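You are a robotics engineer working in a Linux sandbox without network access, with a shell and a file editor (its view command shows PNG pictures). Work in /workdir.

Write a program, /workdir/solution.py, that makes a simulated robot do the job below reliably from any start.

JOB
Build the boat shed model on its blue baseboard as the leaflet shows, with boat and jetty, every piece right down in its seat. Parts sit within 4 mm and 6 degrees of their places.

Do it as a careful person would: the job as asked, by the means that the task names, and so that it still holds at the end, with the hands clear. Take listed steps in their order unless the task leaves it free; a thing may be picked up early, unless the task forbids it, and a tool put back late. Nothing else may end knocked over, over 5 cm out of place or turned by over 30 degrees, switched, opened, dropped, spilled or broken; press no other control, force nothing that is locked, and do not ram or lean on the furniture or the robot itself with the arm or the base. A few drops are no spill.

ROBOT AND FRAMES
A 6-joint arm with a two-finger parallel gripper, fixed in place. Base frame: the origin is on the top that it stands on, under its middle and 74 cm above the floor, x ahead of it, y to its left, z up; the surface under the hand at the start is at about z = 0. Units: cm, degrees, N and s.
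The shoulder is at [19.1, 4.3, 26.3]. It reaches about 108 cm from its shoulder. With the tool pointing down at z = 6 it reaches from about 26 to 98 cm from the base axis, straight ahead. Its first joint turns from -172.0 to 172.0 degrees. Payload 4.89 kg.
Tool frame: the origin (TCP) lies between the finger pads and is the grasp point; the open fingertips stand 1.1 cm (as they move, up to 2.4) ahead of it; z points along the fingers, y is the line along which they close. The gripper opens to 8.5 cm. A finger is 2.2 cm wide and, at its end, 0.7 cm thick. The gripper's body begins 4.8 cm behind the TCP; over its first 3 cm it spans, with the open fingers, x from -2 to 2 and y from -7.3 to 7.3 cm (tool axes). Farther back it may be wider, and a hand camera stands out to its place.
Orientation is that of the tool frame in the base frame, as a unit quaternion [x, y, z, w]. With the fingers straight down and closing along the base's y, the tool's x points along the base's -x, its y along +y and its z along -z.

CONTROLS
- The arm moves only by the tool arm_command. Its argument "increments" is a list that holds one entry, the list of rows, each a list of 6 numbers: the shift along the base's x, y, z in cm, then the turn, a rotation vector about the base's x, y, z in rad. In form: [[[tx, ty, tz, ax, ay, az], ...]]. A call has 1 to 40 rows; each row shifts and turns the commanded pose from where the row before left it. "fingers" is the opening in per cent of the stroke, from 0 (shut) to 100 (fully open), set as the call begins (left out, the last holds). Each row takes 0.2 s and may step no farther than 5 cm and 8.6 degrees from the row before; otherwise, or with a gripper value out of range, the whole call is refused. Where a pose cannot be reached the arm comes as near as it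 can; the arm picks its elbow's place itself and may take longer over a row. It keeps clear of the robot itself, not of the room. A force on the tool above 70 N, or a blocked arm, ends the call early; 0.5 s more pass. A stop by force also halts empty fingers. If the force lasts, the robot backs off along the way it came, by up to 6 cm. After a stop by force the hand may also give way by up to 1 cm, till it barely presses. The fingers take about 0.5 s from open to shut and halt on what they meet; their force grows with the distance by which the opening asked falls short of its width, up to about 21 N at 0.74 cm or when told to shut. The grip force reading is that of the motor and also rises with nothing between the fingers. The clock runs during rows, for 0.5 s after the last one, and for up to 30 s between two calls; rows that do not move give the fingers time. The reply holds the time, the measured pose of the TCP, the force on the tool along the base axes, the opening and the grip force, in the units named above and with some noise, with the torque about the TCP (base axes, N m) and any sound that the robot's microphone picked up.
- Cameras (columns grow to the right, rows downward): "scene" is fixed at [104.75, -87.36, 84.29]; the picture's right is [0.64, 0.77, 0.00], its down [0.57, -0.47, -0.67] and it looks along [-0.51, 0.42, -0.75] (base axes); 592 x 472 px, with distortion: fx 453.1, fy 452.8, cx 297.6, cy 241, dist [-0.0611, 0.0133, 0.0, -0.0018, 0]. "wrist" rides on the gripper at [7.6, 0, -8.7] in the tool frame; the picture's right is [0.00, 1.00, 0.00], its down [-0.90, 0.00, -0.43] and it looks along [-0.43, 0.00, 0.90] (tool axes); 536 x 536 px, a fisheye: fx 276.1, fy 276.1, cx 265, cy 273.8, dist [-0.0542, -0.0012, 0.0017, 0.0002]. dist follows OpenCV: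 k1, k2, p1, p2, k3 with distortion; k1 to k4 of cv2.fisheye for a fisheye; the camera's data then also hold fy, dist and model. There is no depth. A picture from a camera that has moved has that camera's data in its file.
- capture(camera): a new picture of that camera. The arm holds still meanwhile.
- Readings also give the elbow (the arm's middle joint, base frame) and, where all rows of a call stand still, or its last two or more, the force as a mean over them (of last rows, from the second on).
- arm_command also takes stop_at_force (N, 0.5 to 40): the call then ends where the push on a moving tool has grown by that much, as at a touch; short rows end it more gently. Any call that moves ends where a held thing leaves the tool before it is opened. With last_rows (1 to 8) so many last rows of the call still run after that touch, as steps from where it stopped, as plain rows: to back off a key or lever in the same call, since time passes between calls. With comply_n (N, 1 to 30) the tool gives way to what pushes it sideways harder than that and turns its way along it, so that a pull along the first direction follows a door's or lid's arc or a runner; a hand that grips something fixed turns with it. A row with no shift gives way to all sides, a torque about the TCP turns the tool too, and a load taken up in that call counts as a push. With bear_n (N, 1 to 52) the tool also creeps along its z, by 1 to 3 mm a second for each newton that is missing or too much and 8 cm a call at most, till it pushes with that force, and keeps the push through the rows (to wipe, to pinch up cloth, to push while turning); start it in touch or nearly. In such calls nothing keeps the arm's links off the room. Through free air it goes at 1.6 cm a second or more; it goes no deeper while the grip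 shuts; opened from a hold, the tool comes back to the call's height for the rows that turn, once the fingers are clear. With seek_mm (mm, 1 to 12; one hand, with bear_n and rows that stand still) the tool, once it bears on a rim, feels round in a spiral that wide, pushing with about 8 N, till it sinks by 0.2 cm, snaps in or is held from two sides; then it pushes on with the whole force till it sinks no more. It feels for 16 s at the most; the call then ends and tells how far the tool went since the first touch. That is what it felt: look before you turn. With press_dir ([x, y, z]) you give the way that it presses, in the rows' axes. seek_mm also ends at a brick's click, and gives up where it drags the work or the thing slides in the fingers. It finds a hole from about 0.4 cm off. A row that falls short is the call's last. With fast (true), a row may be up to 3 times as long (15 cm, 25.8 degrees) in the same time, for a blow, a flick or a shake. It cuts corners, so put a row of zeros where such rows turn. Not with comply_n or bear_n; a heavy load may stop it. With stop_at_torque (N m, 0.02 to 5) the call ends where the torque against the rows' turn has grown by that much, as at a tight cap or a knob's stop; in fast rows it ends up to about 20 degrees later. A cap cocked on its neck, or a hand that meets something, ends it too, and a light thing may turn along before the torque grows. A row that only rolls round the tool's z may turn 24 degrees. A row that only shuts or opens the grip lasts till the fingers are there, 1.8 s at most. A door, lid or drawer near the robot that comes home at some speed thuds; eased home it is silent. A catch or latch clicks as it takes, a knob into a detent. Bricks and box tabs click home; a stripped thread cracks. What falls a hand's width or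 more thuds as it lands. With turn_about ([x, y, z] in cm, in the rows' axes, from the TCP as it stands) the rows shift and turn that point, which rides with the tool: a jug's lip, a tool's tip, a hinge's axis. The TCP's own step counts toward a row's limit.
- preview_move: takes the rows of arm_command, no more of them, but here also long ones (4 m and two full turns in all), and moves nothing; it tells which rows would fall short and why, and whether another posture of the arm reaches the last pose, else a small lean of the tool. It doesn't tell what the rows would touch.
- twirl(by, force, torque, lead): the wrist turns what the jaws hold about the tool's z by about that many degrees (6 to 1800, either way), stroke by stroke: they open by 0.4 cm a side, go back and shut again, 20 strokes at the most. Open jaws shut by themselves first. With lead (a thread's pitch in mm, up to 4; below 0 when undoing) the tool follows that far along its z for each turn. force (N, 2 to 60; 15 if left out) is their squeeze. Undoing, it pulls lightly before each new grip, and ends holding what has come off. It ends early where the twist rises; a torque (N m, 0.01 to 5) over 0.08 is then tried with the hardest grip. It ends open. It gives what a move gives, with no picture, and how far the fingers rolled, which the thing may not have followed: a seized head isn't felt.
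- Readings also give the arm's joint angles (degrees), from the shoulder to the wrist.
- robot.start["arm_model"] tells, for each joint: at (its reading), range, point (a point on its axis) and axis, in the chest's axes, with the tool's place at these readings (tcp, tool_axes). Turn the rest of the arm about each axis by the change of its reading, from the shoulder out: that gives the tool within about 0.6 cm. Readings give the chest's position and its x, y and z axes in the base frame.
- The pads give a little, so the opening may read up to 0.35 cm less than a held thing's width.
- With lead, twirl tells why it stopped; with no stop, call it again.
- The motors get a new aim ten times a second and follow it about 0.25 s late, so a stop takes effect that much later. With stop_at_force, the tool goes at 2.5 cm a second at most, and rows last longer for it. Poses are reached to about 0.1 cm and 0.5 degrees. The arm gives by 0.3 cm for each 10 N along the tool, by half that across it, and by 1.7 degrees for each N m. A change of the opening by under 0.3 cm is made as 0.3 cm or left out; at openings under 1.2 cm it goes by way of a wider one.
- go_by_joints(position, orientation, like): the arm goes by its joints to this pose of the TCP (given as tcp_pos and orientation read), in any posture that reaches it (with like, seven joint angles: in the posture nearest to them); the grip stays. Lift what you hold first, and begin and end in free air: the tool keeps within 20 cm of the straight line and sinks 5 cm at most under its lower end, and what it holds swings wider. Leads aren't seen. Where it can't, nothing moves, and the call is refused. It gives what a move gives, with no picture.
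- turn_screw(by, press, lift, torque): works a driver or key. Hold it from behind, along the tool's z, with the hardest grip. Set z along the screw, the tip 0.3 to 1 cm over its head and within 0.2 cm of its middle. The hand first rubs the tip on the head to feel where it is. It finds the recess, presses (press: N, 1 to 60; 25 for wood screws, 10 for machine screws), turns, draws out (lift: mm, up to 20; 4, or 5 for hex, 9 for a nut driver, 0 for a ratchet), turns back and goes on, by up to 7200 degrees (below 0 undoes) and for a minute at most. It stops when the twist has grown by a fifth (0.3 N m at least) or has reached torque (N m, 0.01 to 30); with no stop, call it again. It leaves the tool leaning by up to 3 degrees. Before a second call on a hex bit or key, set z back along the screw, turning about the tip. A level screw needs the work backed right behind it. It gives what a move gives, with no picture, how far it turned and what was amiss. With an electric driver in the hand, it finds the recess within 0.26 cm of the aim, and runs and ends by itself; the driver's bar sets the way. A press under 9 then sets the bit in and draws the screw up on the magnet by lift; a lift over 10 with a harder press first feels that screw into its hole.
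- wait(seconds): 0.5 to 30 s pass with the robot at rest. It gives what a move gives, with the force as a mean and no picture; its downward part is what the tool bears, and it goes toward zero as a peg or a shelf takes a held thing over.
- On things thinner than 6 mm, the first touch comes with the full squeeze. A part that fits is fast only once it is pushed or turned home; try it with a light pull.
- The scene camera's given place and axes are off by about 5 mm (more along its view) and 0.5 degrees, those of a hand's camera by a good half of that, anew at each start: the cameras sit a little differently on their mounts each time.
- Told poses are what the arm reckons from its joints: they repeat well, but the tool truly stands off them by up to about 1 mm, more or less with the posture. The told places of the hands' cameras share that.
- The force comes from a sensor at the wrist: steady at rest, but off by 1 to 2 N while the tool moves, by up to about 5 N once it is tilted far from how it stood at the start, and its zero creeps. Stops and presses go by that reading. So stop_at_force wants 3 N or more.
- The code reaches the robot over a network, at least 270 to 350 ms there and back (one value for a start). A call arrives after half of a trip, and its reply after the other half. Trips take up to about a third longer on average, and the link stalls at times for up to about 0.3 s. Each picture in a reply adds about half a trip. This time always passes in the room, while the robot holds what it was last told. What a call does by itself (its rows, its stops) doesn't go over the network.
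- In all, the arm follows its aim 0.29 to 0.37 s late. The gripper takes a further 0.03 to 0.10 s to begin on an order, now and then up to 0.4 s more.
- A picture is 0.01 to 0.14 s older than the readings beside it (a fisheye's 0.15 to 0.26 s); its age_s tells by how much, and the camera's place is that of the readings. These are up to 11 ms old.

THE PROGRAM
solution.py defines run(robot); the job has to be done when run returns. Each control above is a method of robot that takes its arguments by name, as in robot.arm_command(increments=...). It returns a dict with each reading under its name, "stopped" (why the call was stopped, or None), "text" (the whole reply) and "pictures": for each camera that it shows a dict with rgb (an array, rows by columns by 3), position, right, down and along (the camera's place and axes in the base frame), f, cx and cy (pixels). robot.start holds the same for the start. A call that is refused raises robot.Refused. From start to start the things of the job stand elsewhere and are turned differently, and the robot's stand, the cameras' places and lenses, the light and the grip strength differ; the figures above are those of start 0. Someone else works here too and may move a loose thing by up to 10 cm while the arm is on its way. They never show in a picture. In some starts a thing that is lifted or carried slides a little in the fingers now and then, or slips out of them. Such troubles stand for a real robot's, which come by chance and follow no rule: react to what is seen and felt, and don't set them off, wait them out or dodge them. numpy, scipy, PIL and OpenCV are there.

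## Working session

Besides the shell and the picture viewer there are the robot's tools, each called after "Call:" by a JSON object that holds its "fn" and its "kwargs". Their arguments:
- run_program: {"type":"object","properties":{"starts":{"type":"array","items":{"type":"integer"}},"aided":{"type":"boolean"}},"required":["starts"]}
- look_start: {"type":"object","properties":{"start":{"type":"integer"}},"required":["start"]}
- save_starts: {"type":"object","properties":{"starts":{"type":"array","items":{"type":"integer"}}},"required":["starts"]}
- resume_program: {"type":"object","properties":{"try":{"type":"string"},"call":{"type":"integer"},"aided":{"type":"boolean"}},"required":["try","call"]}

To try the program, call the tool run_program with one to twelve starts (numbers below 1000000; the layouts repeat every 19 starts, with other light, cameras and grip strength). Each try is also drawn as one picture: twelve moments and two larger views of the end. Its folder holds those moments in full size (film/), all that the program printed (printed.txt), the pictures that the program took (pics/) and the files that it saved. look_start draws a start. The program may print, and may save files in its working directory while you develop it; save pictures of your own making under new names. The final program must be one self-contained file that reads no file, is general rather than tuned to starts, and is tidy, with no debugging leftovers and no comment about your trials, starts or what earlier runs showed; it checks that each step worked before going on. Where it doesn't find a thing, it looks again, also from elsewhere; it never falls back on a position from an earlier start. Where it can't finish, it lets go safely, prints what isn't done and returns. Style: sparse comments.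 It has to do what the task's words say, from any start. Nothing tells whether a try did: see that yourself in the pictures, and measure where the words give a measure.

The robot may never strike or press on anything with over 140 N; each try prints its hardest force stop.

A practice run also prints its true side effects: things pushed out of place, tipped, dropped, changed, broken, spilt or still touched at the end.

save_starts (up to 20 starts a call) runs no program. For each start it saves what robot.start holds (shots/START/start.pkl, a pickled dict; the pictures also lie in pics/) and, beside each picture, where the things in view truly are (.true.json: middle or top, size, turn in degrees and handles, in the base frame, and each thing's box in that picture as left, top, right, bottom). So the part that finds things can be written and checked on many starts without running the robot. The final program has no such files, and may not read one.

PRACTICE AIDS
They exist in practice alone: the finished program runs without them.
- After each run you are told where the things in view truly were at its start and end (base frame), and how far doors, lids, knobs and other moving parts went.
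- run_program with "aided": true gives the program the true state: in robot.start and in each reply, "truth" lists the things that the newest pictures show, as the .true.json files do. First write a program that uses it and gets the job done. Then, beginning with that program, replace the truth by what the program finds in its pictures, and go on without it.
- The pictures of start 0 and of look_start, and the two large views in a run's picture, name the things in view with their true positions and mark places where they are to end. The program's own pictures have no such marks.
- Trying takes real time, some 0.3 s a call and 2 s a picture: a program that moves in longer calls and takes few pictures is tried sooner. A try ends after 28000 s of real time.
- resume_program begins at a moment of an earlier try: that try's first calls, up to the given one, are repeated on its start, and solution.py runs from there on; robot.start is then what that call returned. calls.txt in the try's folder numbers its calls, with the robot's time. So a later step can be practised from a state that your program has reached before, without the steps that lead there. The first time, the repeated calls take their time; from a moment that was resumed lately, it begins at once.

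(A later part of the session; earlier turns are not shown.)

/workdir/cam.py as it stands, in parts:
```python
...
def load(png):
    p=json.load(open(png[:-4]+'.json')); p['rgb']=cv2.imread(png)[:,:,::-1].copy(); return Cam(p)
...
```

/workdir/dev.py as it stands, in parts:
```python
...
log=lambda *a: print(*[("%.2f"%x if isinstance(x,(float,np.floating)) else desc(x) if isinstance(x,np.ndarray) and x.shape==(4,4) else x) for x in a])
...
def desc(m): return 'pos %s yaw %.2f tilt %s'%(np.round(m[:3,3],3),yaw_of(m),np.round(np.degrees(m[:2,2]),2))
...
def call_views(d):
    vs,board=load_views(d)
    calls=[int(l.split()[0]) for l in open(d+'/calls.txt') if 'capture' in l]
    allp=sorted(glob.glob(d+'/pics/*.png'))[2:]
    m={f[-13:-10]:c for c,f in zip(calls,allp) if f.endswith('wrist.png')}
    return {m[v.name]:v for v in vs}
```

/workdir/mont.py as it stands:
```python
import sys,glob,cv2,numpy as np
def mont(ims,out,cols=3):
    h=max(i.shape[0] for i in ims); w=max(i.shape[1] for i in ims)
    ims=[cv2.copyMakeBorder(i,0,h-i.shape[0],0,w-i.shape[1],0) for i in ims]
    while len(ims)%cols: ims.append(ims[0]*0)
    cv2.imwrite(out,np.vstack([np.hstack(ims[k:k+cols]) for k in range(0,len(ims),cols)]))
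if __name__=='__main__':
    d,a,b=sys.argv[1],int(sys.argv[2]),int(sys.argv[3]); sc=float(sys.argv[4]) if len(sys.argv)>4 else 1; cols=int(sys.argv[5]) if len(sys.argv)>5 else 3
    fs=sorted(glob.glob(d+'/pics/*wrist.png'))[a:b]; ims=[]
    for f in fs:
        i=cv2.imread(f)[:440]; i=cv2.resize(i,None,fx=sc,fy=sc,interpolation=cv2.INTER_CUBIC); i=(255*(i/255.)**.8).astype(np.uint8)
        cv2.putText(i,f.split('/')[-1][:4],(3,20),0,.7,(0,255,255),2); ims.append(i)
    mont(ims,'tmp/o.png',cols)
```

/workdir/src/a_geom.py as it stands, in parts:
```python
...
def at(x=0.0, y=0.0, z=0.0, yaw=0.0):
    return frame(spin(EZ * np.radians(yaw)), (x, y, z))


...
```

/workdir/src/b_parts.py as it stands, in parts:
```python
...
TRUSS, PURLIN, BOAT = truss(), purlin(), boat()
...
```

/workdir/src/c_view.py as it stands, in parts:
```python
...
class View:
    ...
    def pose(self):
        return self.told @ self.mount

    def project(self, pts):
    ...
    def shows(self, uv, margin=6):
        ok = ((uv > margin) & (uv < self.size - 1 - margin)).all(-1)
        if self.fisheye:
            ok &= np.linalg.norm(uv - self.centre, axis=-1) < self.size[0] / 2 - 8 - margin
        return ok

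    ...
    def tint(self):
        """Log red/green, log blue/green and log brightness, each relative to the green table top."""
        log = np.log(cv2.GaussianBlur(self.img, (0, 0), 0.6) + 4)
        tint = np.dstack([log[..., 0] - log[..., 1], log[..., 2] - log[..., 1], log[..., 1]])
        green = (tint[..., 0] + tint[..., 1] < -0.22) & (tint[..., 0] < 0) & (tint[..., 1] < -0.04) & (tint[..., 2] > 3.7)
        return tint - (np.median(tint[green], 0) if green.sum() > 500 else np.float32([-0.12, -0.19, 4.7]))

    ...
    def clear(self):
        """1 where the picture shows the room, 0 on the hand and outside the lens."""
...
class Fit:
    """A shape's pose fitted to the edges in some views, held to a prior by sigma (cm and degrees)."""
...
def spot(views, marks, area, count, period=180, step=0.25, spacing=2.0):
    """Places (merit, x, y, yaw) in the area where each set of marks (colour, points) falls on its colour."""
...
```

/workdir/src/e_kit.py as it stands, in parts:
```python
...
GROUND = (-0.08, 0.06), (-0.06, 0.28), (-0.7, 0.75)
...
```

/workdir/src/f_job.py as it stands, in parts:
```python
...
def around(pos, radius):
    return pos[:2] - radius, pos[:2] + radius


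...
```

```bash
cd /workdir && sed -n 290,530p src/f_job.py; cat exp/dbg.py exp/e8.py
```

```text
            above = arm.drawn_in(shifted(tool, EZ * 12 + arm.outward(tool[:3, 3]) * 8))
            if arm.allows(arm.path(arm.pose, above, 20, 45) + [backed(tool, 4), backed(tool, -0.2)]):
                return turn, grip, gap, direct

    def hovers(self, part, tool, lowest):
        """Poses over a grip from which the camera sees the part."""
        room, out = self.room(), self.arm.outward(tool[:3, 3])
        for rise in np.arange(max(0.0, max(part.top + 4.0, lowest) - tool[2, 3]), 30):
            pose = self.arm.drawn_in(shifted(tool, EZ * rise))
            if room.admits(pose, 6.0, 0.8):
                break
        return [pose] + [self.arm.drawn_in(shifted(pose, out * far)) for far in (3, 6)]

    def refit(self, part, view):
        kind, others = part.kind, self.bodies(part) + self.fixtures()
        lean = 0.15 if tilt_of(part.pose) < 1.5 else 0.7
        fit = Fit([view], kind.shape, part.pose, (1, 1, 0.04, lean, lean, 6), others, (1.0, 1.0, 0, 0, 0, 5))
        tint = self.tinted([view], kind, fit.pose, others)
        log('refit', kind.name, inv(part.pose) @ fit.pose, fit.score, fit.count, fit.support, tint)  #D
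        if not (fit.score > 0.55 and fit.count > 40 and fit.support[:2].min() > 0.35 and tint > 0.4):
            self.lose(part, "is not where it was")
        part.pose = fit.pose

    def hook(self, tip, swing, turn):
        """The least leaning pose that brings the open hand's outer fingertip to a place just over the table."""
        out = self.arm.outward(tip)
        toward = apply(at(yaw=swing), out)
        for lean in range(0, 50, 2):
            pose = leaning((tip[0], tip[1], 1.4 + np.sin(np.radians(lean))), toward, lean, heading(toward) + turn)
            outer = np.sign(pose[:3, 1] @ out)
            pose = pose @ turned(EX, -6 * outer) @ at(0, -4.6 * outer, -tip_ahead(8.5))
            if self.arm.reaches(pose):
                return pose

    def strokes(self, part):
        """Hand poses for drawing a part inward by its far side, the best stroke first."""
        full, rest = self.room(), self.room(part)
        outline, found = apply(part.pose, part.kind.shape.skin) * (1, 1, 0), []
        side = part.pose[:3, 1] * np.sign(part.pose[:3, 1] @ self.arm.outward(part.middle))
        for x, swing, turn in itertools.product((0, -1.5, 1.5, -3, 3, -4, 4), (-30, 30, -45, 45, -60, 60), (0, 180)):
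            for far in np.arange(2.0, 4.6, 0.25):
                tip = apply(part.pose, (x, 0, 0)) + side * far
                first = self.hook(tip, swing, turn)
                if first is None or full.admits(first, 8.5, 0.2, above=0.1):
                    break
            else:
                continue
            way, poses = -unit(side * 10 + part.pose[:3, 0] * x), []
            for pull in np.arange(0, 8 - abs(x) / 2, 0.5):
                pose = self.hook(tip + way * pull, swing, turn)
                if pose is None or not rest.admits(pose, 8.5, 0.4, above=0.1) or rest.height(outline + way * pull, 2.0).any():
                    break
                poses.append(pose)
            if len(poses) > 6:
                found.append((abs(x) - len(poses) / 2 - tilt_of(poses[0]) / 5, poses))
                log('stroke',x,swing,turn,far,len(poses),180-tilt_of(poses[0]),180-tilt_of(poses[-1]),self.arm.posture(poses[0]).round(),found[-1][0])  #D
        return [poses for _, poses in sorted(found, key=lambda f: f[0])]

    def rake(self, part):
        """Draws a part that lies too far out for a grip toward the robot."""
        arm = self.arm
        self.refit(part, self.look_from(part.middle, 16, 150))
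        strokes = self.strokes(part)
        if not strokes:
            raise Failed(f"the {part.kind.name} lies where the hand cannot take it")
        first, *rest = strokes[0]
        log('rake', first, rest[-1], len(rest))  #D
        self.travel(arm.drawn_in(shifted(first, EZ * 3)), gap=8.5)
        if not arm.go(first, 0.4, stop_at_force=6):
            arm.follow(rest, stop_at_force=8)
            arm.slide(unit(first[:3, 3] - rest[-1][:3, 3]) * 0.6, 0.3)
        self.lose(part, "was drawn nearer")

    def pick(self, part, seat):
        """Takes a part and tells whether the grip will do for seating it."""
        arm = self.arm
        plan = self.plan(part, seat)
        if plan is None:
            return self.rake(part)
        turn, grip, gap, direct = plan
        log('plan', part.kind.name, grip.desc, gap, direct)  #D
        for lowest in (self.built_height() + 4, 0):
            goals = self.hovers(part, part.pose @ turn @ grip.tool, lowest)
            if lowest or apart(goals[0], arm.pose)[0] > 3:
                self.travel(*goals, gap=6.0)
                self.refit(part, arm.look())
        tool = part.pose @ turn @ grip.tool
        near = backed(tool, part.top + 3.2 - tool[2, 3])
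        self.checked(arm.go(arm.drawn_in(raised(near, max(near[2, 3], arm.pose[2, 3]))), gap=gap, rest=3))
        self.checked(arm.follow(arm.path(arm.pose, near, 0.5) + arm.path(near, tool, 0.5), stop_at_force=6))
        hold = inv(arm.pose) @ part.pose @ turn
        arm.grip(0)
        log('gripped', arm.gap, arm.force, inv(grip.tool) @ inv(hold))  #D
        if abs(arm.gap - grip.width) > 0.4:
            arm.grip(gap)
            raise Failed(f"the fingers missed the {part.kind.name}")
        pads = at(z=tip_ahead(grip.width) - 1)
        squared = pads @ frame(spin(np.cross(hold[:3, 1], EY * np.sign(hold[1, 1])))) @ inv(pads) @ hold
        self.held, self.width, way = part, arm.gap, part.pose[:3, 2]
        self.hold = self.gripped = shifted(squared, -EY * squared[1, 3])
        self.checked(arm.go(arm.drawn_in(shifted(arm.aim, way * 3.0)), 0.5))
        if not grip.square or way[2] < 0.999:
            self.measure_hold([self.hold, hold])
        return direct

    # -------- seating

    def measure_hold(self, guesses):
        """Finds how the part sits in the fingers after a grip that may have turned it."""
        part, view = self.held, self.arm.look()
        pivot = self.arm.pose @ at(z=tip_ahead(self.width) - 1)
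        fits = [Fit([view], part.kind.shape, self.arm.pose @ guess, (0.3, 0.3, 0.2, 6, 4, 4), self.bodies(part),
                    (0.5, 0.5, 0.4, 8, 5, 5), pivot) for guess in guesses]
        fit = max(fits, key=lambda f: f.score)
        for f in fits: log('  measured', offset(pivot, f.pose @ inv(part.pose) @ pivot) * (1, 1, 1, 57, 57, 57), f.score, f.count)  #D
        if fit.score > 0.5:
            self.hold = self.gripped = inv(self.arm.pose) @ fit.pose

    def check_hold(self, view):
        part = self.held
        pivot, pose = self.arm.pose @ at(z=tip_ahead(self.width) - 1), self.arm.pose @ self.gripped
        others = self.bodies(part) + [(BOARD, self.board)]
        fit = Fit([view], part.kind.shape, pose, (0.05, 0.05, 0.03, 0.3, 0.4, 0.4), others, None, pivot)
        wide = Fit([view], part.kind.shape, pose, (0.6, 0.05, 0.6, 0.3, 6, 0.4), others, (1.0, 0.05, 1.0, 0, 10, 0), pivot)
        for f in fit, wide: log('  hold', offset(pivot, f.pose @ inv(pose) @ pivot) * (1, 1, 1, 57, 57, 57), f.score, f.count, f.support[[0, 2, 4]])  #D
        if wide.score > max(0.5, fit.score + 0.12):
            self.hold = self.gripped = inv(self.arm.pose) @ wide.pose
            log('SLID')  #D
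        elif fit.score > 0.5:
            self.hold = inv(self.arm.pose) @ fit.pose

    def over(self, seat, height):
        return self.board @ at(z=height) @ seat @ inv(self.hold)

    def left(self, seat):
        """The held part's key points relative to their places in the seat, in the baseboard's axes."""
        keys = self.held.kind.keys
        return apply(inv(self.board) @ self.arm.pose @ self.hold, keys) - apply(seat, keys)

    def observe(self):
        self.check_grip()
        view = self.arm.look()
        self.check_hold(view)
        if not self.check_board(view):
            self.board_in_doubt = True
            raise Failed("the baseboard is not where it was")

    def insert(self, seat):
        arm, part = self.arm, self.held
        kind = part.kind
        targets = list(self.targets(self.room(), kind, self.hold, self.width, seat))
        if not targets:
            return self.stage()
        seat, short = min(targets, key=lambda t: t[1] + abs(arm.posture(self.over(t[0], 0))[2]) / 2000)
        self.travel(self.over(seat, max(self.built_height() - 3 - seat[2, 3], kind.entry) + 1.8))
        self.observe()
        self.checked(arm.go(raised(self.over(seat, 0), arm.pose[2, 3])))
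        self.checked(arm.go(self.over(seat, kind.entry + 0.5), 0.4, stop_at_force=5))
        for dx, dy in ((0, 0), (0, 0), (0.14, 0), (-0.14, 0), (0, 0.14), (0, -0.14)):
            self.observe()
            arm.trim(self.over(seat @ at(dx, dy), kind.entry + 0.25), apply(self.hold, kind.keys), 0.05)
            log('  aimed', self.left(seat).ravel())  #D
            arm.slide(-EZ * (self.left(seat)[:, 2].mean() - short + (0 if short else 0.8)), 0.06, stop_at_force=6)
            log('  down', short, self.left(seat).ravel(), arm.force)  #D
            if short + 0.15 < self.left(seat)[:, 2].mean() < kind.entry - 0.3:
                arm.slide(-EZ * (self.left(seat)[:, 2].mean() + 0.8), 0.06, stop_at_force=9)
                log('  push', self.left(seat).ravel(), arm.force)  #D
            self.observe()
            log('  seated', self.left(seat).ravel(), arm.force)  #D
            if self.left(seat)[:, 2].max() < short + 0.25:
                break
            self.checked(arm.slide(EZ * (kind.entry + 0.5 - self.left(seat)[:, 2].min()), 0.3))
        else:
            raise Failed(f"the {kind.name} would not go into its seat")
        self.release()
        part.seat = seat
        view = arm.look()
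        self.check_board(view)
        fit = Fit([view], kind.shape, self.board @ seat, (0.03, 0.03, 0.5, 0.2, 1, 0.3), self.bodies(part) + [(BOARD, self.board)], (0, 0, 1.0, 0, 0, 0))
        log('  after', inv(self.board @ seat) @ fit.pose, fit.score, fit.support[2])  #D

    def release(self):
        arm, part = self.arm, self.held
        self.bodies()
        arm.grip(self.width + 0.9)
        self.held = None
        arm.slide(EZ * (part.top + 4.0 - arm.pose[2, 3]), 1.0, rest=2)

    def stage(self):
        """Sets the held part down on a free stretch of the baseboard, to take it anew."""
        arm, part = self.arm, self.held
        room = self.room()
        places = [at(x, y, 0, yaw) for x, y in ((-7, -7), (-3, 5.8)) for yaw in (0, 180)]
        places = [p for p in places if arm.reaches(self.over(p, 0), 20) and room.admits(self.over(p, 0), self.width + 1, 0.2)]
        if not places:
            raise Failed(f"there is no place to set the {part.kind.name} down")
        self.travel(self.over(places[0], self.built_height()))
        self.observe()
        self.checked(arm.go(self.over(places[0], 0.8), 1.0))
        arm.slide(-EZ * 2, 0.08, stop_at_force=4)
        log('staged', inv(self.board) @ arm.pose @ self.hold)  #D
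        self.release()
        part.pose = level(part.pose, 3)

    def advance(self, kind, seat):
        """Does the next thing that is needed to get a part of this kind into the seat."""
        if self.board_in_doubt:
            self.regain_board()
        while self.missing:
            self.regain(self.missing.pop())
        if self.held:
            return self.insert(seat)
        if not self.loose(kind):
            self.survey()
        if not self.loose(kind):
            raise Failed(f"no {kind.name} was found")
        part = min(self.loose(kind), key=lambda p: np.linalg.norm(p.middle - self.board[:3, 3]))
        if not self.pick(part, seat) and self.held:
            self.stage()

    def fit_part(self, kind, seat):
        count, trouble = sum(p.seat is not None for p in self.parts), None
        for _ in range(10):
            try:
                self.advance(kind, seat)
            except Failed as failure:
                trouble = failure
                log('TROUBLE', failure)  #D
                if 'slipped' in str(failure): self.debug_drop()  #D
                self.rise()
            if sum(p.seat is not None for p in self.parts) > count:
                return
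        raise trouble or Failed(f"the {kind.name} could not be gripped for its seat")

    def build(self):
        self.calibrate()
        self.survey()
        for kind, seat in STEPS:
            self.fit_part(kind, seat)
        self.look_from(self.board[:3, 3], 34, 90)


import time as _time
np.set_printoptions(precision=2,suppress=True,linewidth=200)
_t0=_time.time(); _logf=open('log.txt','w'); _arm=[]
def desc(m): return '[%.2f %.2f %.2f | yaw %.1f tilt %.1f %.1f]'%(*m[:3,3],yaw_of(m),*np.degrees(m[:2,2]))
def log(*a):
    a=[('%.2f'%x if isinstance(x,(float,np.floating)) else desc(x) if isinstance(x,np.ndarray) and x.shape==(4,4) else x) for x in a]
    print('%4.0f'%(_time.time()-_t0),'#%d'%_calls[0],*a,file=_logf,flush=True)
_calls=[0]
class Counted:
    def __init__(s,r): s.r=r; s.start=r.start; s.Refused=r.Refused; s.truth=r.start.get('truth')
    def __getattr__(s,n):
        def f(**k):
            _calls[0]+=1; o=getattr(s.r,n)(**k)
            if 'truth' in o and n=='capture': s.truth=o['truth']
            return o
        return f


import pickle,traceback
def near(a,p): return [(t['centre'],t['yaw'],t['tilt'],t['foot_top_z']) for t in a.robot.truth or [] if p.kind.name.replace('purlin','roof beam') in t['name'] and np.linalg.norm((t['centre']-p.middle)[:2])<14]
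def debug_drop(b):
    a=b.arm; p=b.missing[-1]; log('DROP at',p.pose,'home',p.home); print('DROP',p.kind.name,_calls[0],desc(inv(p.home)@p.pose))
_regain=Builder.regain; _survey=Builder.survey
def regain(b,p):
    def stop():
        log('NOT FOUND',near(b.arm,p)); raise SystemError('not found')
    b.survey=stop
    _regain(b,p); log('REGAINED',b.parts[-1].pose,near(b.arm,p)); del b.survey
Builder.regain=regain
Builder.debug_drop=debug_drop
def run(robot):
    robot=Counted(robot); b=Builder(robot); a=b.arm; L=[]
    look=a.look
    def look2():
        v=look(); L.append((a.pose,a.gap,b.hold if b.held else None,b.board))
        if b.held and robot.truth:
            b.bodies(); m=b.held.middle
            ts=[t for t in robot.truth if b.held.kind.name.replace('purlin','roof beam') in t['name'] and np.linalg.norm(t['centre']-m)<4]
            for t in ts[:1]: log('  truth-est',(t['centre']-m)@a.pose[:3,:3],'tilt',t['tilt'],tilt_of(b.held.pose))
        return v
    a.look=look2
    try:
        b.build(); print('ALL DONE')
    except Exception as e: print('STOPPED',repr(e)); log(traceback.format_exc())
    pickle.dump((L,a.mount,b.board),open('log.pkl','wb'))
```

```bash
cd /workdir && cat dev.py hv.py crop.py lg.sh; sed -n 1,40p t11.py; cat t23.py; ls runs; df -h /workdir | tail -1; nproc; free -g
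```

```text
import json,glob,pickle,sys,os
src="".join(open(f).read() for f in sorted(glob.glob("/workdir/src/*.py")))
log=lambda *a: print(*[("%.2f"%x if isinstance(x,(float,np.floating)) else desc(x) if isinstance(x,np.ndarray) and x.shape==(4,4) else x) for x in a])
exec(compile(src,'core','exec'))
np.set_printoptions(precision=3,suppress=True,linewidth=160)
from mont import mont
def pic(png):
    p=json.load(open(png[:-4]+'.json')); p['rgb']=cv2.imread(png)[:,:,::-1].copy(); return p
def overlay(v,items,sc=4,pad=20,others=(),gam=.75,dots=True):
    es=[Edges(v,s,p,others) for s,p in items]; es=[e for e in es if e.count]
    uv=np.vstack([e.uv for e in es]); lo=np.maximum(uv.min(0)-pad,0).astype(int); hi=np.minimum(uv.max(0)+pad,v.size).astype(int)
    im=v.img[lo[1]:hi[1],lo[0]:hi[0],::-1]; im=(255*(im/255)**gam).astype(np.uint8)
    if sc>20: sc=sc/max(im.shape[:2])
    im=cv2.resize(im,None,fx=sc,fy=sc,interpolation=cv2.INTER_CUBIC)
    for e in es if dots else ():
        f,w=e.peaks(np.zeros(e.count),1.5)
        for u,ff,ww in zip(e.uv,f,w):
            q=((u-lo+.5)*sc-.5)*16
            cv2.circle(im,(int(q[0]),int(q[1])),20,(0,255,0) if (ww>.2 and abs(ff)<.8) else (255,0,255),-1,cv2.LINE_AA,4)
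    return im
def desc(m): return 'pos %s yaw %.2f tilt %s'%(np.round(m[:3,3],3),yaw_of(m),np.round(np.degrees(m[:2,2]),2))
def gridded(v,F,xr,yr,res,step=1,gam=.75):
    xs=np.arange(xr[0],xr[1],res); ys=np.arange(yr[1],yr[0],-res)
    P=apply(F,np.stack(np.broadcast_arrays(xs[None,:],ys[:,None],0.),-1)); uv=v.project(P).astype(np.float32)
    im=cv2.remap(v.img,uv[...,0],uv[...,1],cv2.INTER_CUBIC).clip(0,255)[:,:,::-1]; im=(255*(im/255.)**gam).astype(np.uint8).copy()
    for x in np.arange(np.ceil(xr[0]),xr[1],step):
        for y in np.arange(np.ceil(yr[0]),yr[1],step):
            cv2.circle(im,(int(round((x-xr[0])/res)),int(round((yr[1]-y)/res))),1,(0,0,255) if (x%5 or y%5) else (0,255,255),-1)
        cv2.putText(im,'%g'%x,(int((x-xr[0])/res)-8,12),0,.4,(255,255,255),1)
    for y in np.arange(np.ceil(yr[0]),yr[1],step): cv2.putText(im,'%g'%y,(2,int((yr[1]-y)/res)+4),0,.4,(255,255,255),1)
    return im
XZ=frame(np.array([[1,0,0],[0,0,-1],[0,1,0.]]))
def load_views(d):
    log,mount,board=pickle.load(open(d+'/log.pkl','rb'))[:3]
    fs=sorted(glob.glob(d+'/pics/*wrist.png'))[1:]
    vs=[]
    for f,(p,g,*more) in zip(fs,log):
        v=View(pic(f),mount,[(hand_shape(round(g,1)),p)]); v.tool=p; v.more=more; v.name=f[-13:-10]; vs.append(v)
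    return vs,board
def call_views(d):
    vs,board=load_views(d)
    calls=[int(l.split()[0]) for l in open(d+'/calls.txt') if 'capture' in l]
    allp=sorted(glob.glob(d+'/pics/*.png'))[2:]
    m={f[-13:-10]:c for c,f in zip(calls,allp) if f.endswith('wrist.png')}
    return {m[v.name]:v for v in vs}
from dev import *
import re
NAMES={k.name:k for k in KINDS}
def held_views(d):
    """(call, kind, view, pick index, truth-est, truth tilt)"""
    V=call_views(d); out=[]; kind=None; n=0; tr={}
    L=[l.split() for l in open(d+'/log.txt',errors='ignore') if re.match(r' *\d+ #',l)]
    plans=[(int(l[1][1:]),NAMES[' '.join(l[3:5]) if l[4]=='wall' else l[3]]) for l in L if l[2]=='plan']
    for l in L:
        if l[2]=='truth-est':
            x=' '.join(l[3:]).replace('[',' ').replace(']',' ').split(); tr[int(l[1][1:])]=(np.array(x[:3],float),float(x[4]))
    for c,v in sorted(V.items()):
        if v.more[0] is not None:
            i=max(i for i,(pc,k) in enumerate(plans) if pc<c)
            out.append((c,plans[i][1],v,i,tr.get(c)))
    return out
import sys,glob,cv2,numpy as np
from mont import mont
# crop.py run x0 y0 x1 y1 scale cols idx...   (idx = n-th wrist picture after the start picture)
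d=sys.argv[1]; x0,y0,x1,y1=map(int,sys.argv[2:6]); sc=float(sys.argv[6]); cols=int(sys.argv[7])
fs=sorted(glob.glob(d+'/pics/*wrist.png'))[1:]
calls=[int(l.split()[0]) for l in open(d+'/calls.txt') if 'capture' in l]
allp=sorted(glob.glob(d+'/pics/*.png'))[2:]
m=dict(zip(calls,allp)); ims=[]
for k in sys.argv[8:]:
    i=cv2.imread(m[int(k)])[y0:y1,x0:x1]; i=cv2.resize(i,None,fx=sc,fy=sc,interpolation=cv2.INTER_CUBIC); i=(255*(i/255.)**.8).astype(np.uint8)
    cv2.putText(i,k,(3,20),0,.7,(0,255,255),2); ims.append(i)
mont(ims,'tmp/o.png',cols)
#!/bin/bash
# compact log: lg.sh run from to
grep -a '^ *[0-9]* #' $1/log.txt | grep -av 'cand\|found\|stopped stopped in row [0-9]*: the force on the tool changed' | awk -v a=${2:-0} -v b=${3:-99999} '{n=substr($2,2)+0; if(n>=a&&n<=b){$1="";print}}' | sed 's/; the commanded.*//; s/time_s.*//' | cut -c1-${4:-130}
from dev import *
from kin import truth
import time
class R: pass
def builder(i):
    r=R(); r.start=pickle.load(open('shots/%d/start.pkl'%i,'rb')); b=Builder(r); b.arm.allows=lambda p:True
    T=at(yaw=135)
    for t in truth(i):
        if 'baseboard' in t['name']: b.board=at(*t['centre'][:2],3,t['yaw'])
        for n,k in (('rowing',rowing_boat),('jetty',jetty)):
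            if n in t['name'] and not b.loose(k): b.parts.append(Part(k,at(*t['centre'][:2],0,t['yaw'])))
    for u in (-90.2,-85.5,-80.8):
        for v in (11,15.85): b.parts.append(Part(post,T@at(u,v,.4))); b.racks.append((post.rack,b.parts[-1].pose))
    for v,k in ((2.45,door_wall),(-2.5,window_wall),(-7.57,window_wall)): b.parts.append(Part(k,T@at(-85.5,v,.5))); b.racks.append((k.rack,b.parts[-1].pose))
    return b
if __name__=='__main__':
  for i in range(19):
    b=builder(i)
    o='%d'%i
    for k,seat in STEPS[:2]:
        t0=time.time(); p=b.loose(k)[0]
        for _ in range(3):
            pl=b.plan(p,seat)
            if pl:
                turn,g,gap,direct=pl; o+=' | %s x %.1f flip %d pitch %d roll %d skew %d gap %.1f %s j6 %.0f'%(k.name,g.desc[0][0],*g.desc[2:],gap,direct,b.arm.posture(p.pose@turn@g.tool)[2]); break
            rk=next(b.rakes(p),None)
            if not rk: o+=' | %s NONE'%k.name; break
            d=rk[1][:3,3]-rk[0][:3,3]; o+=' | RAKE %.1f lean %.0f j6 %.0f'%(np.linalg.norm(d),180-tilt_of(rk[0]),b.arm.posture(rk[0])[2]); p.pose=shifted(p.pose,d-unit(d)*1.0)
        if k is jetty: p.seat=seat
        o+=' %.1fs'%(time.time()-t0)
    print(o)
from hv import *
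for r in sys.argv[1:]:
    d='runs/'+r; seen=set(); o=[]
    for c,k,v,i,tr in held_views(d):
        if i in seen: continue
        seen.add(i); h=v.more[0]
        if abs(h[1,1])<.9998: continue
        h=shifted(h,-EY*h[1,3]); w={'jetty':3.2,'boat':3.8}.get(k.name,1)
        pivot=v.tool@at(z=tip_ahead(w)-1); pose=v.tool@h
        f=Fit([v],k.shape,pose,(.1,.3,.3,.02,2,.02),(),(0,.2,.4,0,2,0),pivot)
        g=Fit([v],k.shape,f.pose,(.1,.3,.3,1,2,1),(),None,pivot)
        a=offset(pivot,f.pose@inv(pose)@pivot); b=offset(pivot,g.pose@inv(pose)@pivot)
        o.append('%s %.2f(%.2f %.1f %.1f)'%(k.name[:2],a[1],b[1],b[3]*57,b[5]*57))
    print(r,' '.join(o))
002_start10
003_start10
004_start10
005_start10
006_start12
006_start16
006_start5
006_start8
007_start8
008_start8
009_start8
010_start3
010_start8
011_start8
012_start8
013_start8
014_start13
014_start5
014_start8
015_start19
015_start20
015_start21
015_start22
015_start28
015_start29
015_start31
015_start35
/dev/vda        252G  2.2G   79G   3% /
2
               total        used        free      shared  buff/cache   available
Mem:               3           0           3           0           0           3
Swap:              0           0           0
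```

```bash
cd /workdir && ./lg.sh runs/015_start19 625 660 170; grep -n capture runs/015_start19/calls.txt | awk '{print $1,$2,$3,$4,$5}' | tail -8; python3 crop.py runs/015_start19 0 0 536 536 1.2 3 $(grep capture runs/015_start19/calls.txt | awk '{print $1}' | tail -5)
```

```text
 #629 aimed [ 0.1 0.01 1.13 -0.05 0.01 1.15]
 #630 down 0.00 [ 0.04 0.03 0. -0.09 0.03 0.02] [ 1.2 -0.2 1.1]
 #631 hold [-0.02 0.03 -0.02 0.11 -0.1 0.05] 1.00 146 [1. 1. 1.]
 #631 hold [-0.02 0.04 -0.02 0.11 -0.11 0.05] 1.00 146 [1. 1. 1.]
 #631 board [-0.01 0.03 0.03 | yaw 0.0 tilt -0.0 -0.0] 1.00 214 [1. 1. 1.]
 #631 seated [ 0.09 0.02 -0.04 -0.07 0.02 -0.03] [ 1.2 -0.2 1.1]
 #634 board [0.03 -0.02 -0.01 | yaw 0.0 tilt 0.0 0.0] 0.98 231 [0.98 1. 1. ]
 #634 after [-0.02 -0.00 -0.04 | yaw -0.7 tilt -0.1 -0.1] 0.99 0.93
 #637 refit purlin [-0.08 -0.29 0.02 | yaw 0.1 tilt 0.0 0.0] 0.55 338 [0.68 0.56 0.34 0.09 0.26 0.49] 0.88
 #637 TROUBLE the purlin is not where it was
 #648 NOT FOUND []
 #648 Traceback (most recent call last):
617:617 1345.8 s capture 
620:620 1353.1 s capture 
631:631 1375.7 s capture 
634:634 1380.6 s capture 
637:637 1387.8 s capture 
642:642 1403.0 s capture 
645:645 1409.6 s capture 
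648:648 1417.4 s capture 
```

View /workdir/tmp/o.png

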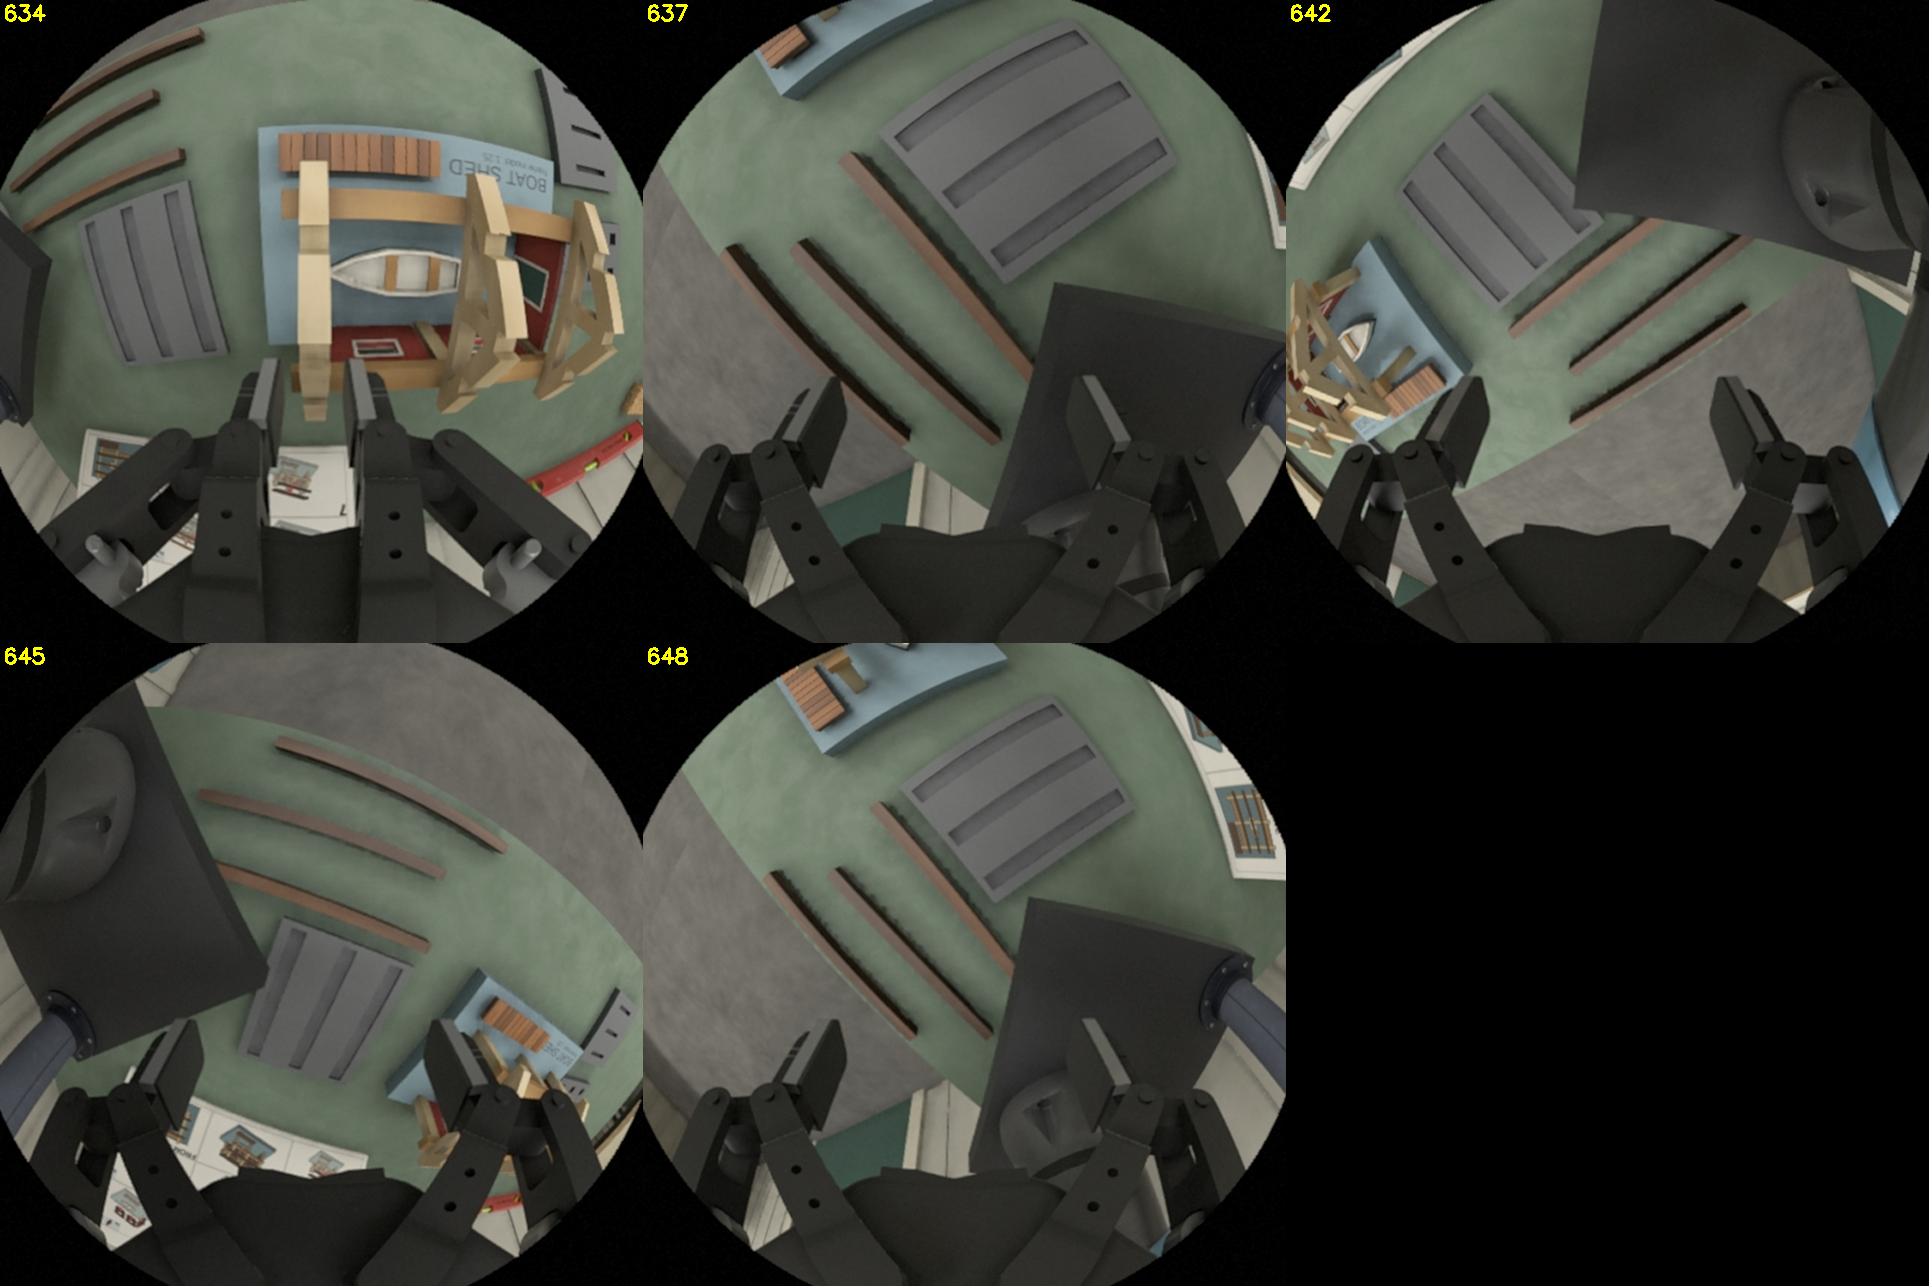

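```bash
cd /workdir && cat > t24.py <<'E'
from dev import *
d='runs/015_start21'; V=call_views(d); cs=sorted(V)
print(cs[:30])
P=np.array([59.2,-82.4,1.5]); ims=[]
for c in cs[:19]:
    v=V[c]; uv=v.project(P)
    if v.shows(uv) and np.linalg.norm(v.pose[:3,3]-P)<60:
        x,y=uv.astype(int); im=v.img[max(y-70,0):y+70,max(x-70,0):x+70,::-1].astype(np.uint8).copy()
        im=cv2.resize(im,None,fx=2.5,fy=2.5,interpolation=cv2.INTER_CUBIC); cv2.putText(im,str(c),(3,20),0,.7,(0,255,255),2); ims.append(im)
        print(c,np.linalg.norm(v.pose[:3,3]-P),v.tint[y,x],v.clear[y,x])
mont(ims,'tmp/o.png',4)
E
python3 t24.py; grep -a 'cand\|found' runs/015_start21/log.txt | head -50 | cut -c1-150
```

```text
[4, 7, 10, 13, 16, 19, 22, 25, 28, 31, 35, 38, 41, 44, 47, 50, 53, 56, 60, 63, 66, 70, 74, 78, 83, 86, 89, 93, 98, 101]
13 55.90060336861682 [ 0.179 -0.009 -1.01 ] 0.0
28 42.834262602088515 [0.191 0.066 0.287] 1.0
31 38.260380774212365 [ 0.347 -0.143  0.048] 1.0
35 37.965239289078106 [ 0.302 -0.066  0.319] 1.0
38 42.25411275126562 [0.167 0.095 0.558] 1.0
41 36.79408246344648 [0.175 0.081 0.538] 1.0
44 50.096444030614855 [0.164 0.108 0.693] 1.0
56 49.41821908124769 [ 0.299 -0.073  0.269] 1.0
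60 48.11171567974407 [0.2   0.062 0.314] 1.0
  68 #38   cand truss [19.48 -35.07 0.49 | yaw 45.0 tilt -0.1 0.1] 0.83 1138 [0.88 0.85] 0.98
  68 #38 found truss [19.48 -35.07 0.49 | yaw 45.0 tilt -0.1 0.1] 0.83
  68 #38   cand truss [15.57 -31.17 0.47 | yaw 45.0 tilt -0.0 0.0] 0.79 1125 [0.92 0.73] 0.98
  68 #38 found truss [15.57 -31.17 0.47 | yaw 45.0 tilt -0.0 0.0] 0.79
  68 #38   cand truss [11.66 -27.28 0.45 | yaw 44.8 tilt 0.0 -0.1] 0.76 983 [0.85 0.69] 0.97
  68 #38 found truss [11.66 -27.28 0.45 | yaw 44.8 tilt 0.0 -0.1] 0.76
  71 #38   cand beam [52.36 -35.85 0.08 | yaw 132.2 tilt 0.0 0.1] 0.88 1456 [0.83 0.87] 0.97
  71 #38 found beam [52.36 -35.85 0.08 | yaw 132.2 tilt 0.0 0.1] 0.88
  71 #38   cand beam [43.68 -37.93 0.04 | yaw 131.1 tilt -0.1 0.1] 0.79 1426 [0.85 0.71] 0.98
  71 #38 found beam [43.68 -37.93 0.04 | yaw 131.1 tilt -0.1 0.1] 0.79
  71 #38   cand beam [45.70 -28.44 0.03 | yaw 131.9 tilt -0.0 0.2] 0.54 1383 [0.39 0.63] 0.65
  73 #38   cand purlin [26.41 -16.01 0.03 | yaw 135.1 tilt -0.0 0.3] 0.88 1030 [0.8 0.9] 0.97
  73 #38 found purlin [26.41 -16.01 0.03 | yaw 135.1 tilt -0.0 0.3] 0.88
  73 #38   cand purlin [32.30 -14.85 0.07 | yaw 140.2 tilt -0.4 -0.0] 0.83 1112 [0.7  0.87] 0.99
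  73 #38 found purlin [32.30 -14.85 0.07 | yaw 140.2 tilt -0.4 -0.0] 0.83
  73 #38   cand purlin [22.14 -18.57 -0.01 | yaw 134.0 tilt -0.3 -0.3] 0.63 960 [0.12 0.69] 0.90
  74 #38   cand purlin [22.14 -18.57 -0.01 | yaw 134.0 tilt -0.3 -0.3] 0.63 960 [0.12 0.69] 0.90
  76 #38   cand door wall [58.74 -62.29 0.50 | yaw 135.0 tilt -0.1 -0.0] 0.78 2050 [0.73 0.78] 0.84
  76 #38 found door wall [58.74 -62.29 0.50 | yaw 135.0 tilt -0.1 -0.0] 0.78
  78 #38   cand window wall [62.21 -58.73 0.57 | yaw 135.1 tilt 0.1 -0.1] 0.73 1274 [0.59 0.8 ] 0.81
  78 #38 found window wall [62.21 -58.73 0.57 | yaw 135.1 tilt 0.1 -0.1] 0.73
  78 #38   cand window wall [65.81 -55.23 0.52 | yaw 135.3 tilt -0.2 0.0] 0.68 1414 [0.68 0.75] 0.93
  78 #38 found window wall [65.81 -55.23 0.52 | yaw 135.3 tilt -0.2 0.0] 0.68
  88 #38   cand post [49.34 -65.07 0.50 | yaw 44.4 tilt -0.1 0.2] 0.69 1662 [0.68 0.71] 1.00
  88 #38 found post [49.34 -65.07 0.50 | yaw 44.4 tilt -0.1 0.2] 0.69
  88 #38   cand post [52.64 -68.37 0.49 | yaw 44.7 tilt -0.1 -0.0] 0.68 1708 [0.7  0.75] 1.00
  88 #38 found post [52.64 -68.37 0.49 | yaw 44.7 tilt -0.1 -0.0] 0.68
  88 #38   cand post [49.26 -71.76 0.50 | yaw 45.3 tilt -0.2 -0.1] 0.65 1563 [0.7  0.69] 1.00
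  88 #38 found post [49.26 -71.76 0.50 | yaw 45.3 tilt -0.2 -0.1] 0.65
  88 #38   cand post [52.56 -75.08 0.48 | yaw 44.6 tilt -0.0 -0.0] 0.65 1508 [0.74 0.66] 1.00
  88 #38 found post [52.56 -75.08 0.48 | yaw 44.6 tilt -0.0 -0.0] 0.65
  88 #38   cand post [45.95 -68.44 0.49 | yaw 45.1 tilt -0.2 0.0] 0.63 1417 [0.67 0.6 ] 0.98
  88 #38 found post [45.95 -68.44 0.49 | yaw 45.1 tilt -0.2 0.0] 0.63
  88 #38   cand post [55.94 -71.69 0.50 | yaw 45.2 tilt -0.0 -0.1] 0.63 1542 [0.7  0.67] 1.00
  88 #38 found post [55.94 -71.69 0.50 | yaw 45.2 tilt -0.0 -0.1] 0.63
  91 #38   cand jetty [71.37 -73.00 0.05 | yaw 36.9 tilt -0.0 0.1] 0.86 1056 [0.87 0.82] 1.00
  91 #38 found jetty [71.37 -73.00 0.05 | yaw 36.9 tilt -0.0 0.1] 0.86
 139 #60   cand purlin [20.59 -17.12 0.12 | yaw 134.1 tilt -0.1 0.1] 0.80 728 [0.79 0.86] 1.00
 139 #60 found purlin [20.59 -17.12 0.12 | yaw 134.1 tilt -0.1 0.1] 0.80
 141 #60   cand boat [1.30 -51.50 -0.04 | yaw -81.8 tilt -0.0 0.1] 0.50 567 [0.79 0.43] 0.70
 193 #89   cand jetty [80.85 -70.20 0.05 | yaw 36.9 tilt -0.1 0.1] 0.74 548 [0.76 0.7 ] 1.00
 193 #89 found jetty [80.85 -70.20 0.05 | yaw 36.9 tilt -0.1 0.1] 0.74
 344 #171   cand boat [-12.13 -48.08 0.02 | yaw -169.3 tilt -0.0 -0.0] 0.50 279 [0.27 0.59] 0.83
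 344 #171   cand boat [1.27 -51.48 -0.04 | yaw -81.3 tilt 0.0 0.0] 0.45 555 [0.75 0.39] 0.74
 386 #189 TROUBLE no boat was found
 490 #251 TROUBLE no boat was found
 597 #313 TROUBLE no boat was found
 678 #357   cand boat [3.14 -52.25 0.04 | yaw 93.7 tilt 0.0 -0.1] 0.46 517 [0.37 0.4 ] 0.82
 731 #375 TROUBLE no boat was found
 836 #419   cand boat [1.25 -51.48 -0.06 | yaw -81.6 tilt -0.0 0.1] 0.47 568 [0.75 0.42] 0.69
```

View /workdir/tmp/o.png

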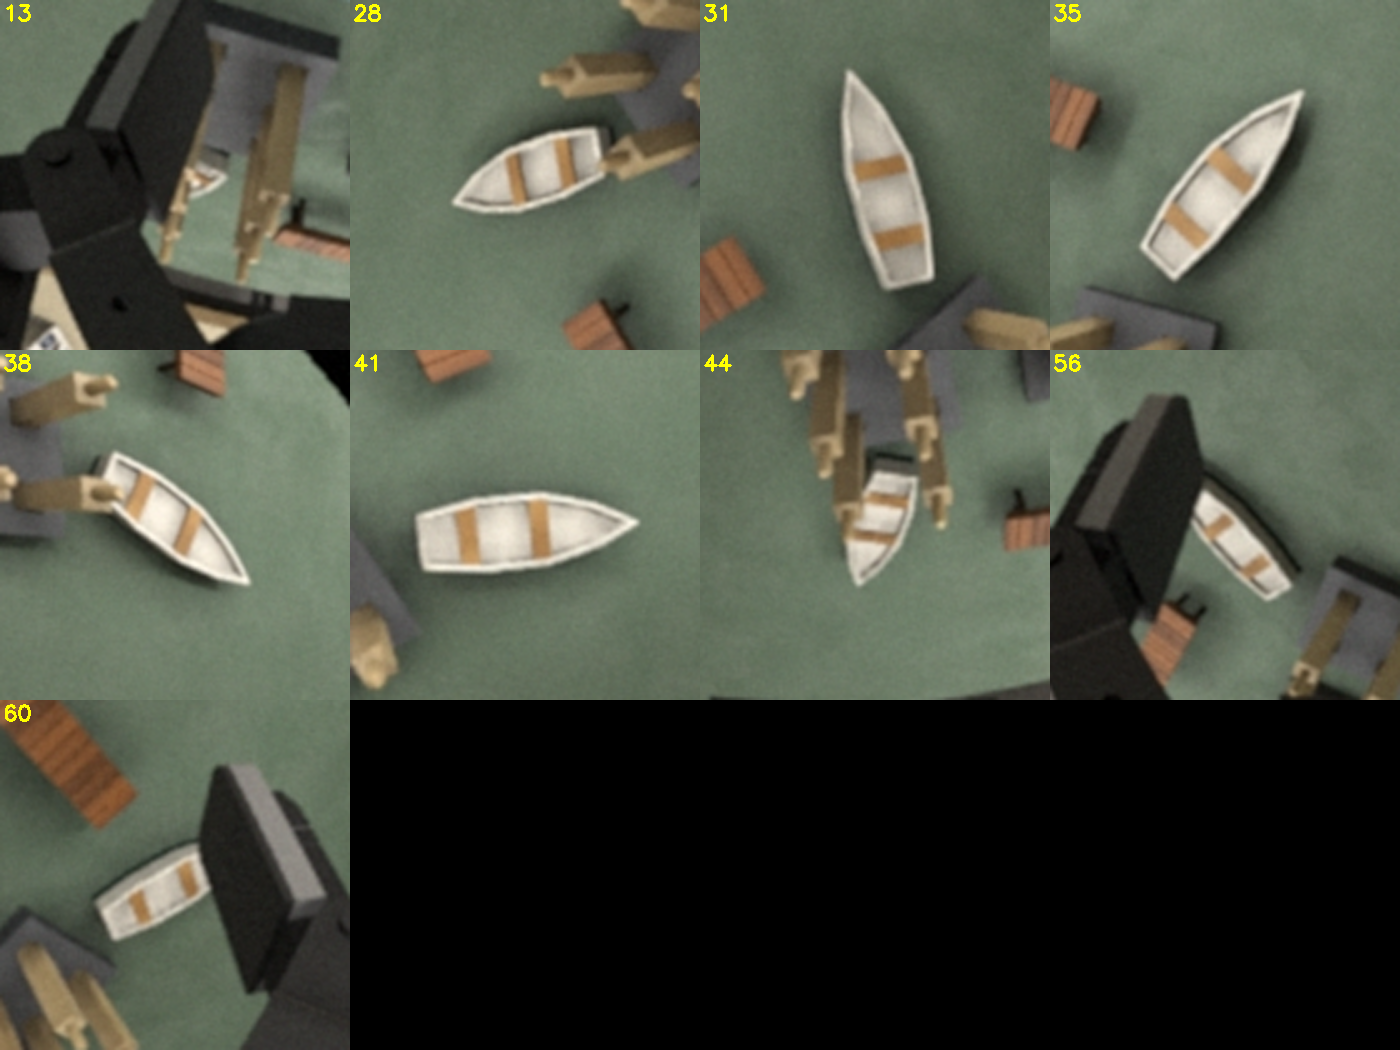

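```bash
cd /workdir && cat > t24.py <<'E'
from dev import *
d='runs/015_start21'; V=call_views(d); cs=sorted(V)
board=pickle.load(open(d+'/log.pkl','rb'))[0][8][3]; print(desc(board))
views=[V[c] for c in (19,22,25,28,31,35,38)]
kind=rowing_boat
marks=[(kind.colour,kind.inside),(GROUND, np.array([(x, y, kind.foot) for x in (-5, 0, 5) for y in (-4.5, 4.5)]))]
for s in spot(views,marks,around(board[:3,3],62),8,360): print(np.round(s,2))
print()
for s in spot(views,marks,around(board[:3,3],62),8): print(np.round(s,2))
print(kind.inside)
for yaw in range(0,360,20):
    f=Fit(views,BOAT,at(59.2,-82.4,0,yaw),(1,1,.05,.2,.2,10),(),(.8,.8,0,0,0,12)); print(yaw,desc(f.pose),f.score,f.support[:2])
E
python3 t24.py
```

```text
pos [ 32.589 -49.343   3.097] yaw 139.84 tilt [-0.05  0.02]
[  0.76  -6.41 -34.34  15.97]
[  0.69   4.84 -56.84 108.6 ]
[  0.68   8.59 -68.59  54.3 ]
[  0.67  59.34 -82.09 290.66]
[  0.66   2.59 -49.84 300.24]
[  0.65   8.09 -63.84 297.05]
[  0.62 -15.91 -37.09  15.97]
[  0.59  -4.16 -45.84 169.29]

[  0.76  -6.41 -34.34  15.97]
[  0.69   4.84 -56.84 108.6 ]
[  0.68   8.59 -68.59  54.3 ]
[  0.62 -15.91 -37.09  15.97]
[  0.6    7.59 -63.59 118.18]
[  0.6    2.84 -50.34 111.79]
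[  0.59  -2.66 -45.34 146.93]
[  0.58   1.09 -43.09  70.27]
[[ 0.    0.    2.  ]
 [-5.5  -1.    2.  ]
 [ 5.25  0.    2.  ]
 [-3.25  1.5   2.  ]
 [-2.5  -1.5   2.  ]
 [ 2.5  -1.    2.  ]
 [ 2.    1.25  2.  ]
 [-5.25  1.    2.  ]
 [-1.25  1.5   2.  ]
 [-3.75 -0.25  2.  ]
 [-0.75 -1.5   2.  ]
 [ 3.5   0.5   2.  ]
 [-2.25  0.25  2.  ]
 [ 1.   -1.5   2.  ]
 [ 0.5   1.5   2.  ]
 [ 1.5   0.    2.  ]
 [ 3.75 -0.75  2.  ]
 [-3.75 -1.5   2.  ]
 [-1.25 -0.5   2.  ]
 [-5.    0.    2.  ]
 [-4.25  0.75  2.  ]
 [-1.    0.5   2.  ]
 [ 2.5   0.25  2.  ]
 [-2.25  1.25  2.  ]]
0 pos [ 59.708 -81.394   0.032] yaw 9.98 tilt [0.01 0.09] 0.27417831363980694 [0.149 0.225]
20 pos [ 59.162 -81.382   0.002] yaw 18.59 tilt [-0.02  0.03] 0.26002959109618806 [0.099 0.239]
40 pos [ 58.493 -81.627   0.026] yaw 41.86 tilt [-0.04  0.04] 0.21956174010246884 [0.082 0.205]
60 pos [ 59.024 -82.215   0.003] yaw 89.94 tilt [-0.01  0.12] 0.36813373400400123 [0.263 0.382]
80 pos [ 59.422 -81.757   0.041] yaw 99.20 tilt [0.01 0.22] 0.36853650149696376 [0.296 0.36 ]
100 pos [ 59.145 -82.231   0.076] yaw 97.52 tilt [-0.03  0.15] 0.4382338009838039 [0.343 0.461]
120 pos [ 58.821 -82.317   0.061] yaw 123.54 tilt [-0.02 -0.05] 0.38523838980792846 [0.305 0.401]
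140 pos [ 59.328 -82.754   0.027] yaw 124.66 tilt [ 0.05 -0.08] 0.3598748732126285 [0.246 0.392]
160 pos [ 60.403 -81.647   0.047] yaw 151.19 tilt [-0.01 -0.05] 0.2523951300327417 [0.179 0.218]
180 pos [ 58.318 -81.497   0.051] yaw -174.57 tilt [0.04 0.08] 0.23781194213410925 [0.082 0.201]
200 pos [ 57.564 -81.928   0.012] yaw -161.06 tilt [-0.08  0.03] 0.2577215481250352 [0.071 0.257]
220 pos [ 59.572 -81.114  -0.044] yaw -137.60 tilt [-0.03  0.02] 0.20637745567670193 [0.17  0.191]
240 pos [ 59.595 -83.111   0.001] yaw -94.12 tilt [-0.02  0.04] 0.30461454781245956 [0.209 0.294]
260 pos [ 58.948 -82.535   0.048] yaw -73.97 tilt [ 0.1  -0.05] 0.5207035396851318 [0.661 0.514]
280 pos [ 59.152 -82.456   0.177] yaw -70.40 tilt [-0.07  0.17] 0.6382779614791783 [0.705 0.692]
300 pos [ 59.154 -82.453   0.173] yaw -70.37 tilt [-0.09  0.14] 0.6343235060667138 [0.7   0.687]
320 pos [ 59.387 -82.789   0.249] yaw -69.37 tilt [-0.25  0.09] 0.4969675368980965 [0.458 0.53 ]
340 pos [ 59.544 -82.444   0.071] yaw -37.37 tilt [-0.    0.05] 0.2788441435379406 [0.202 0.267]
```

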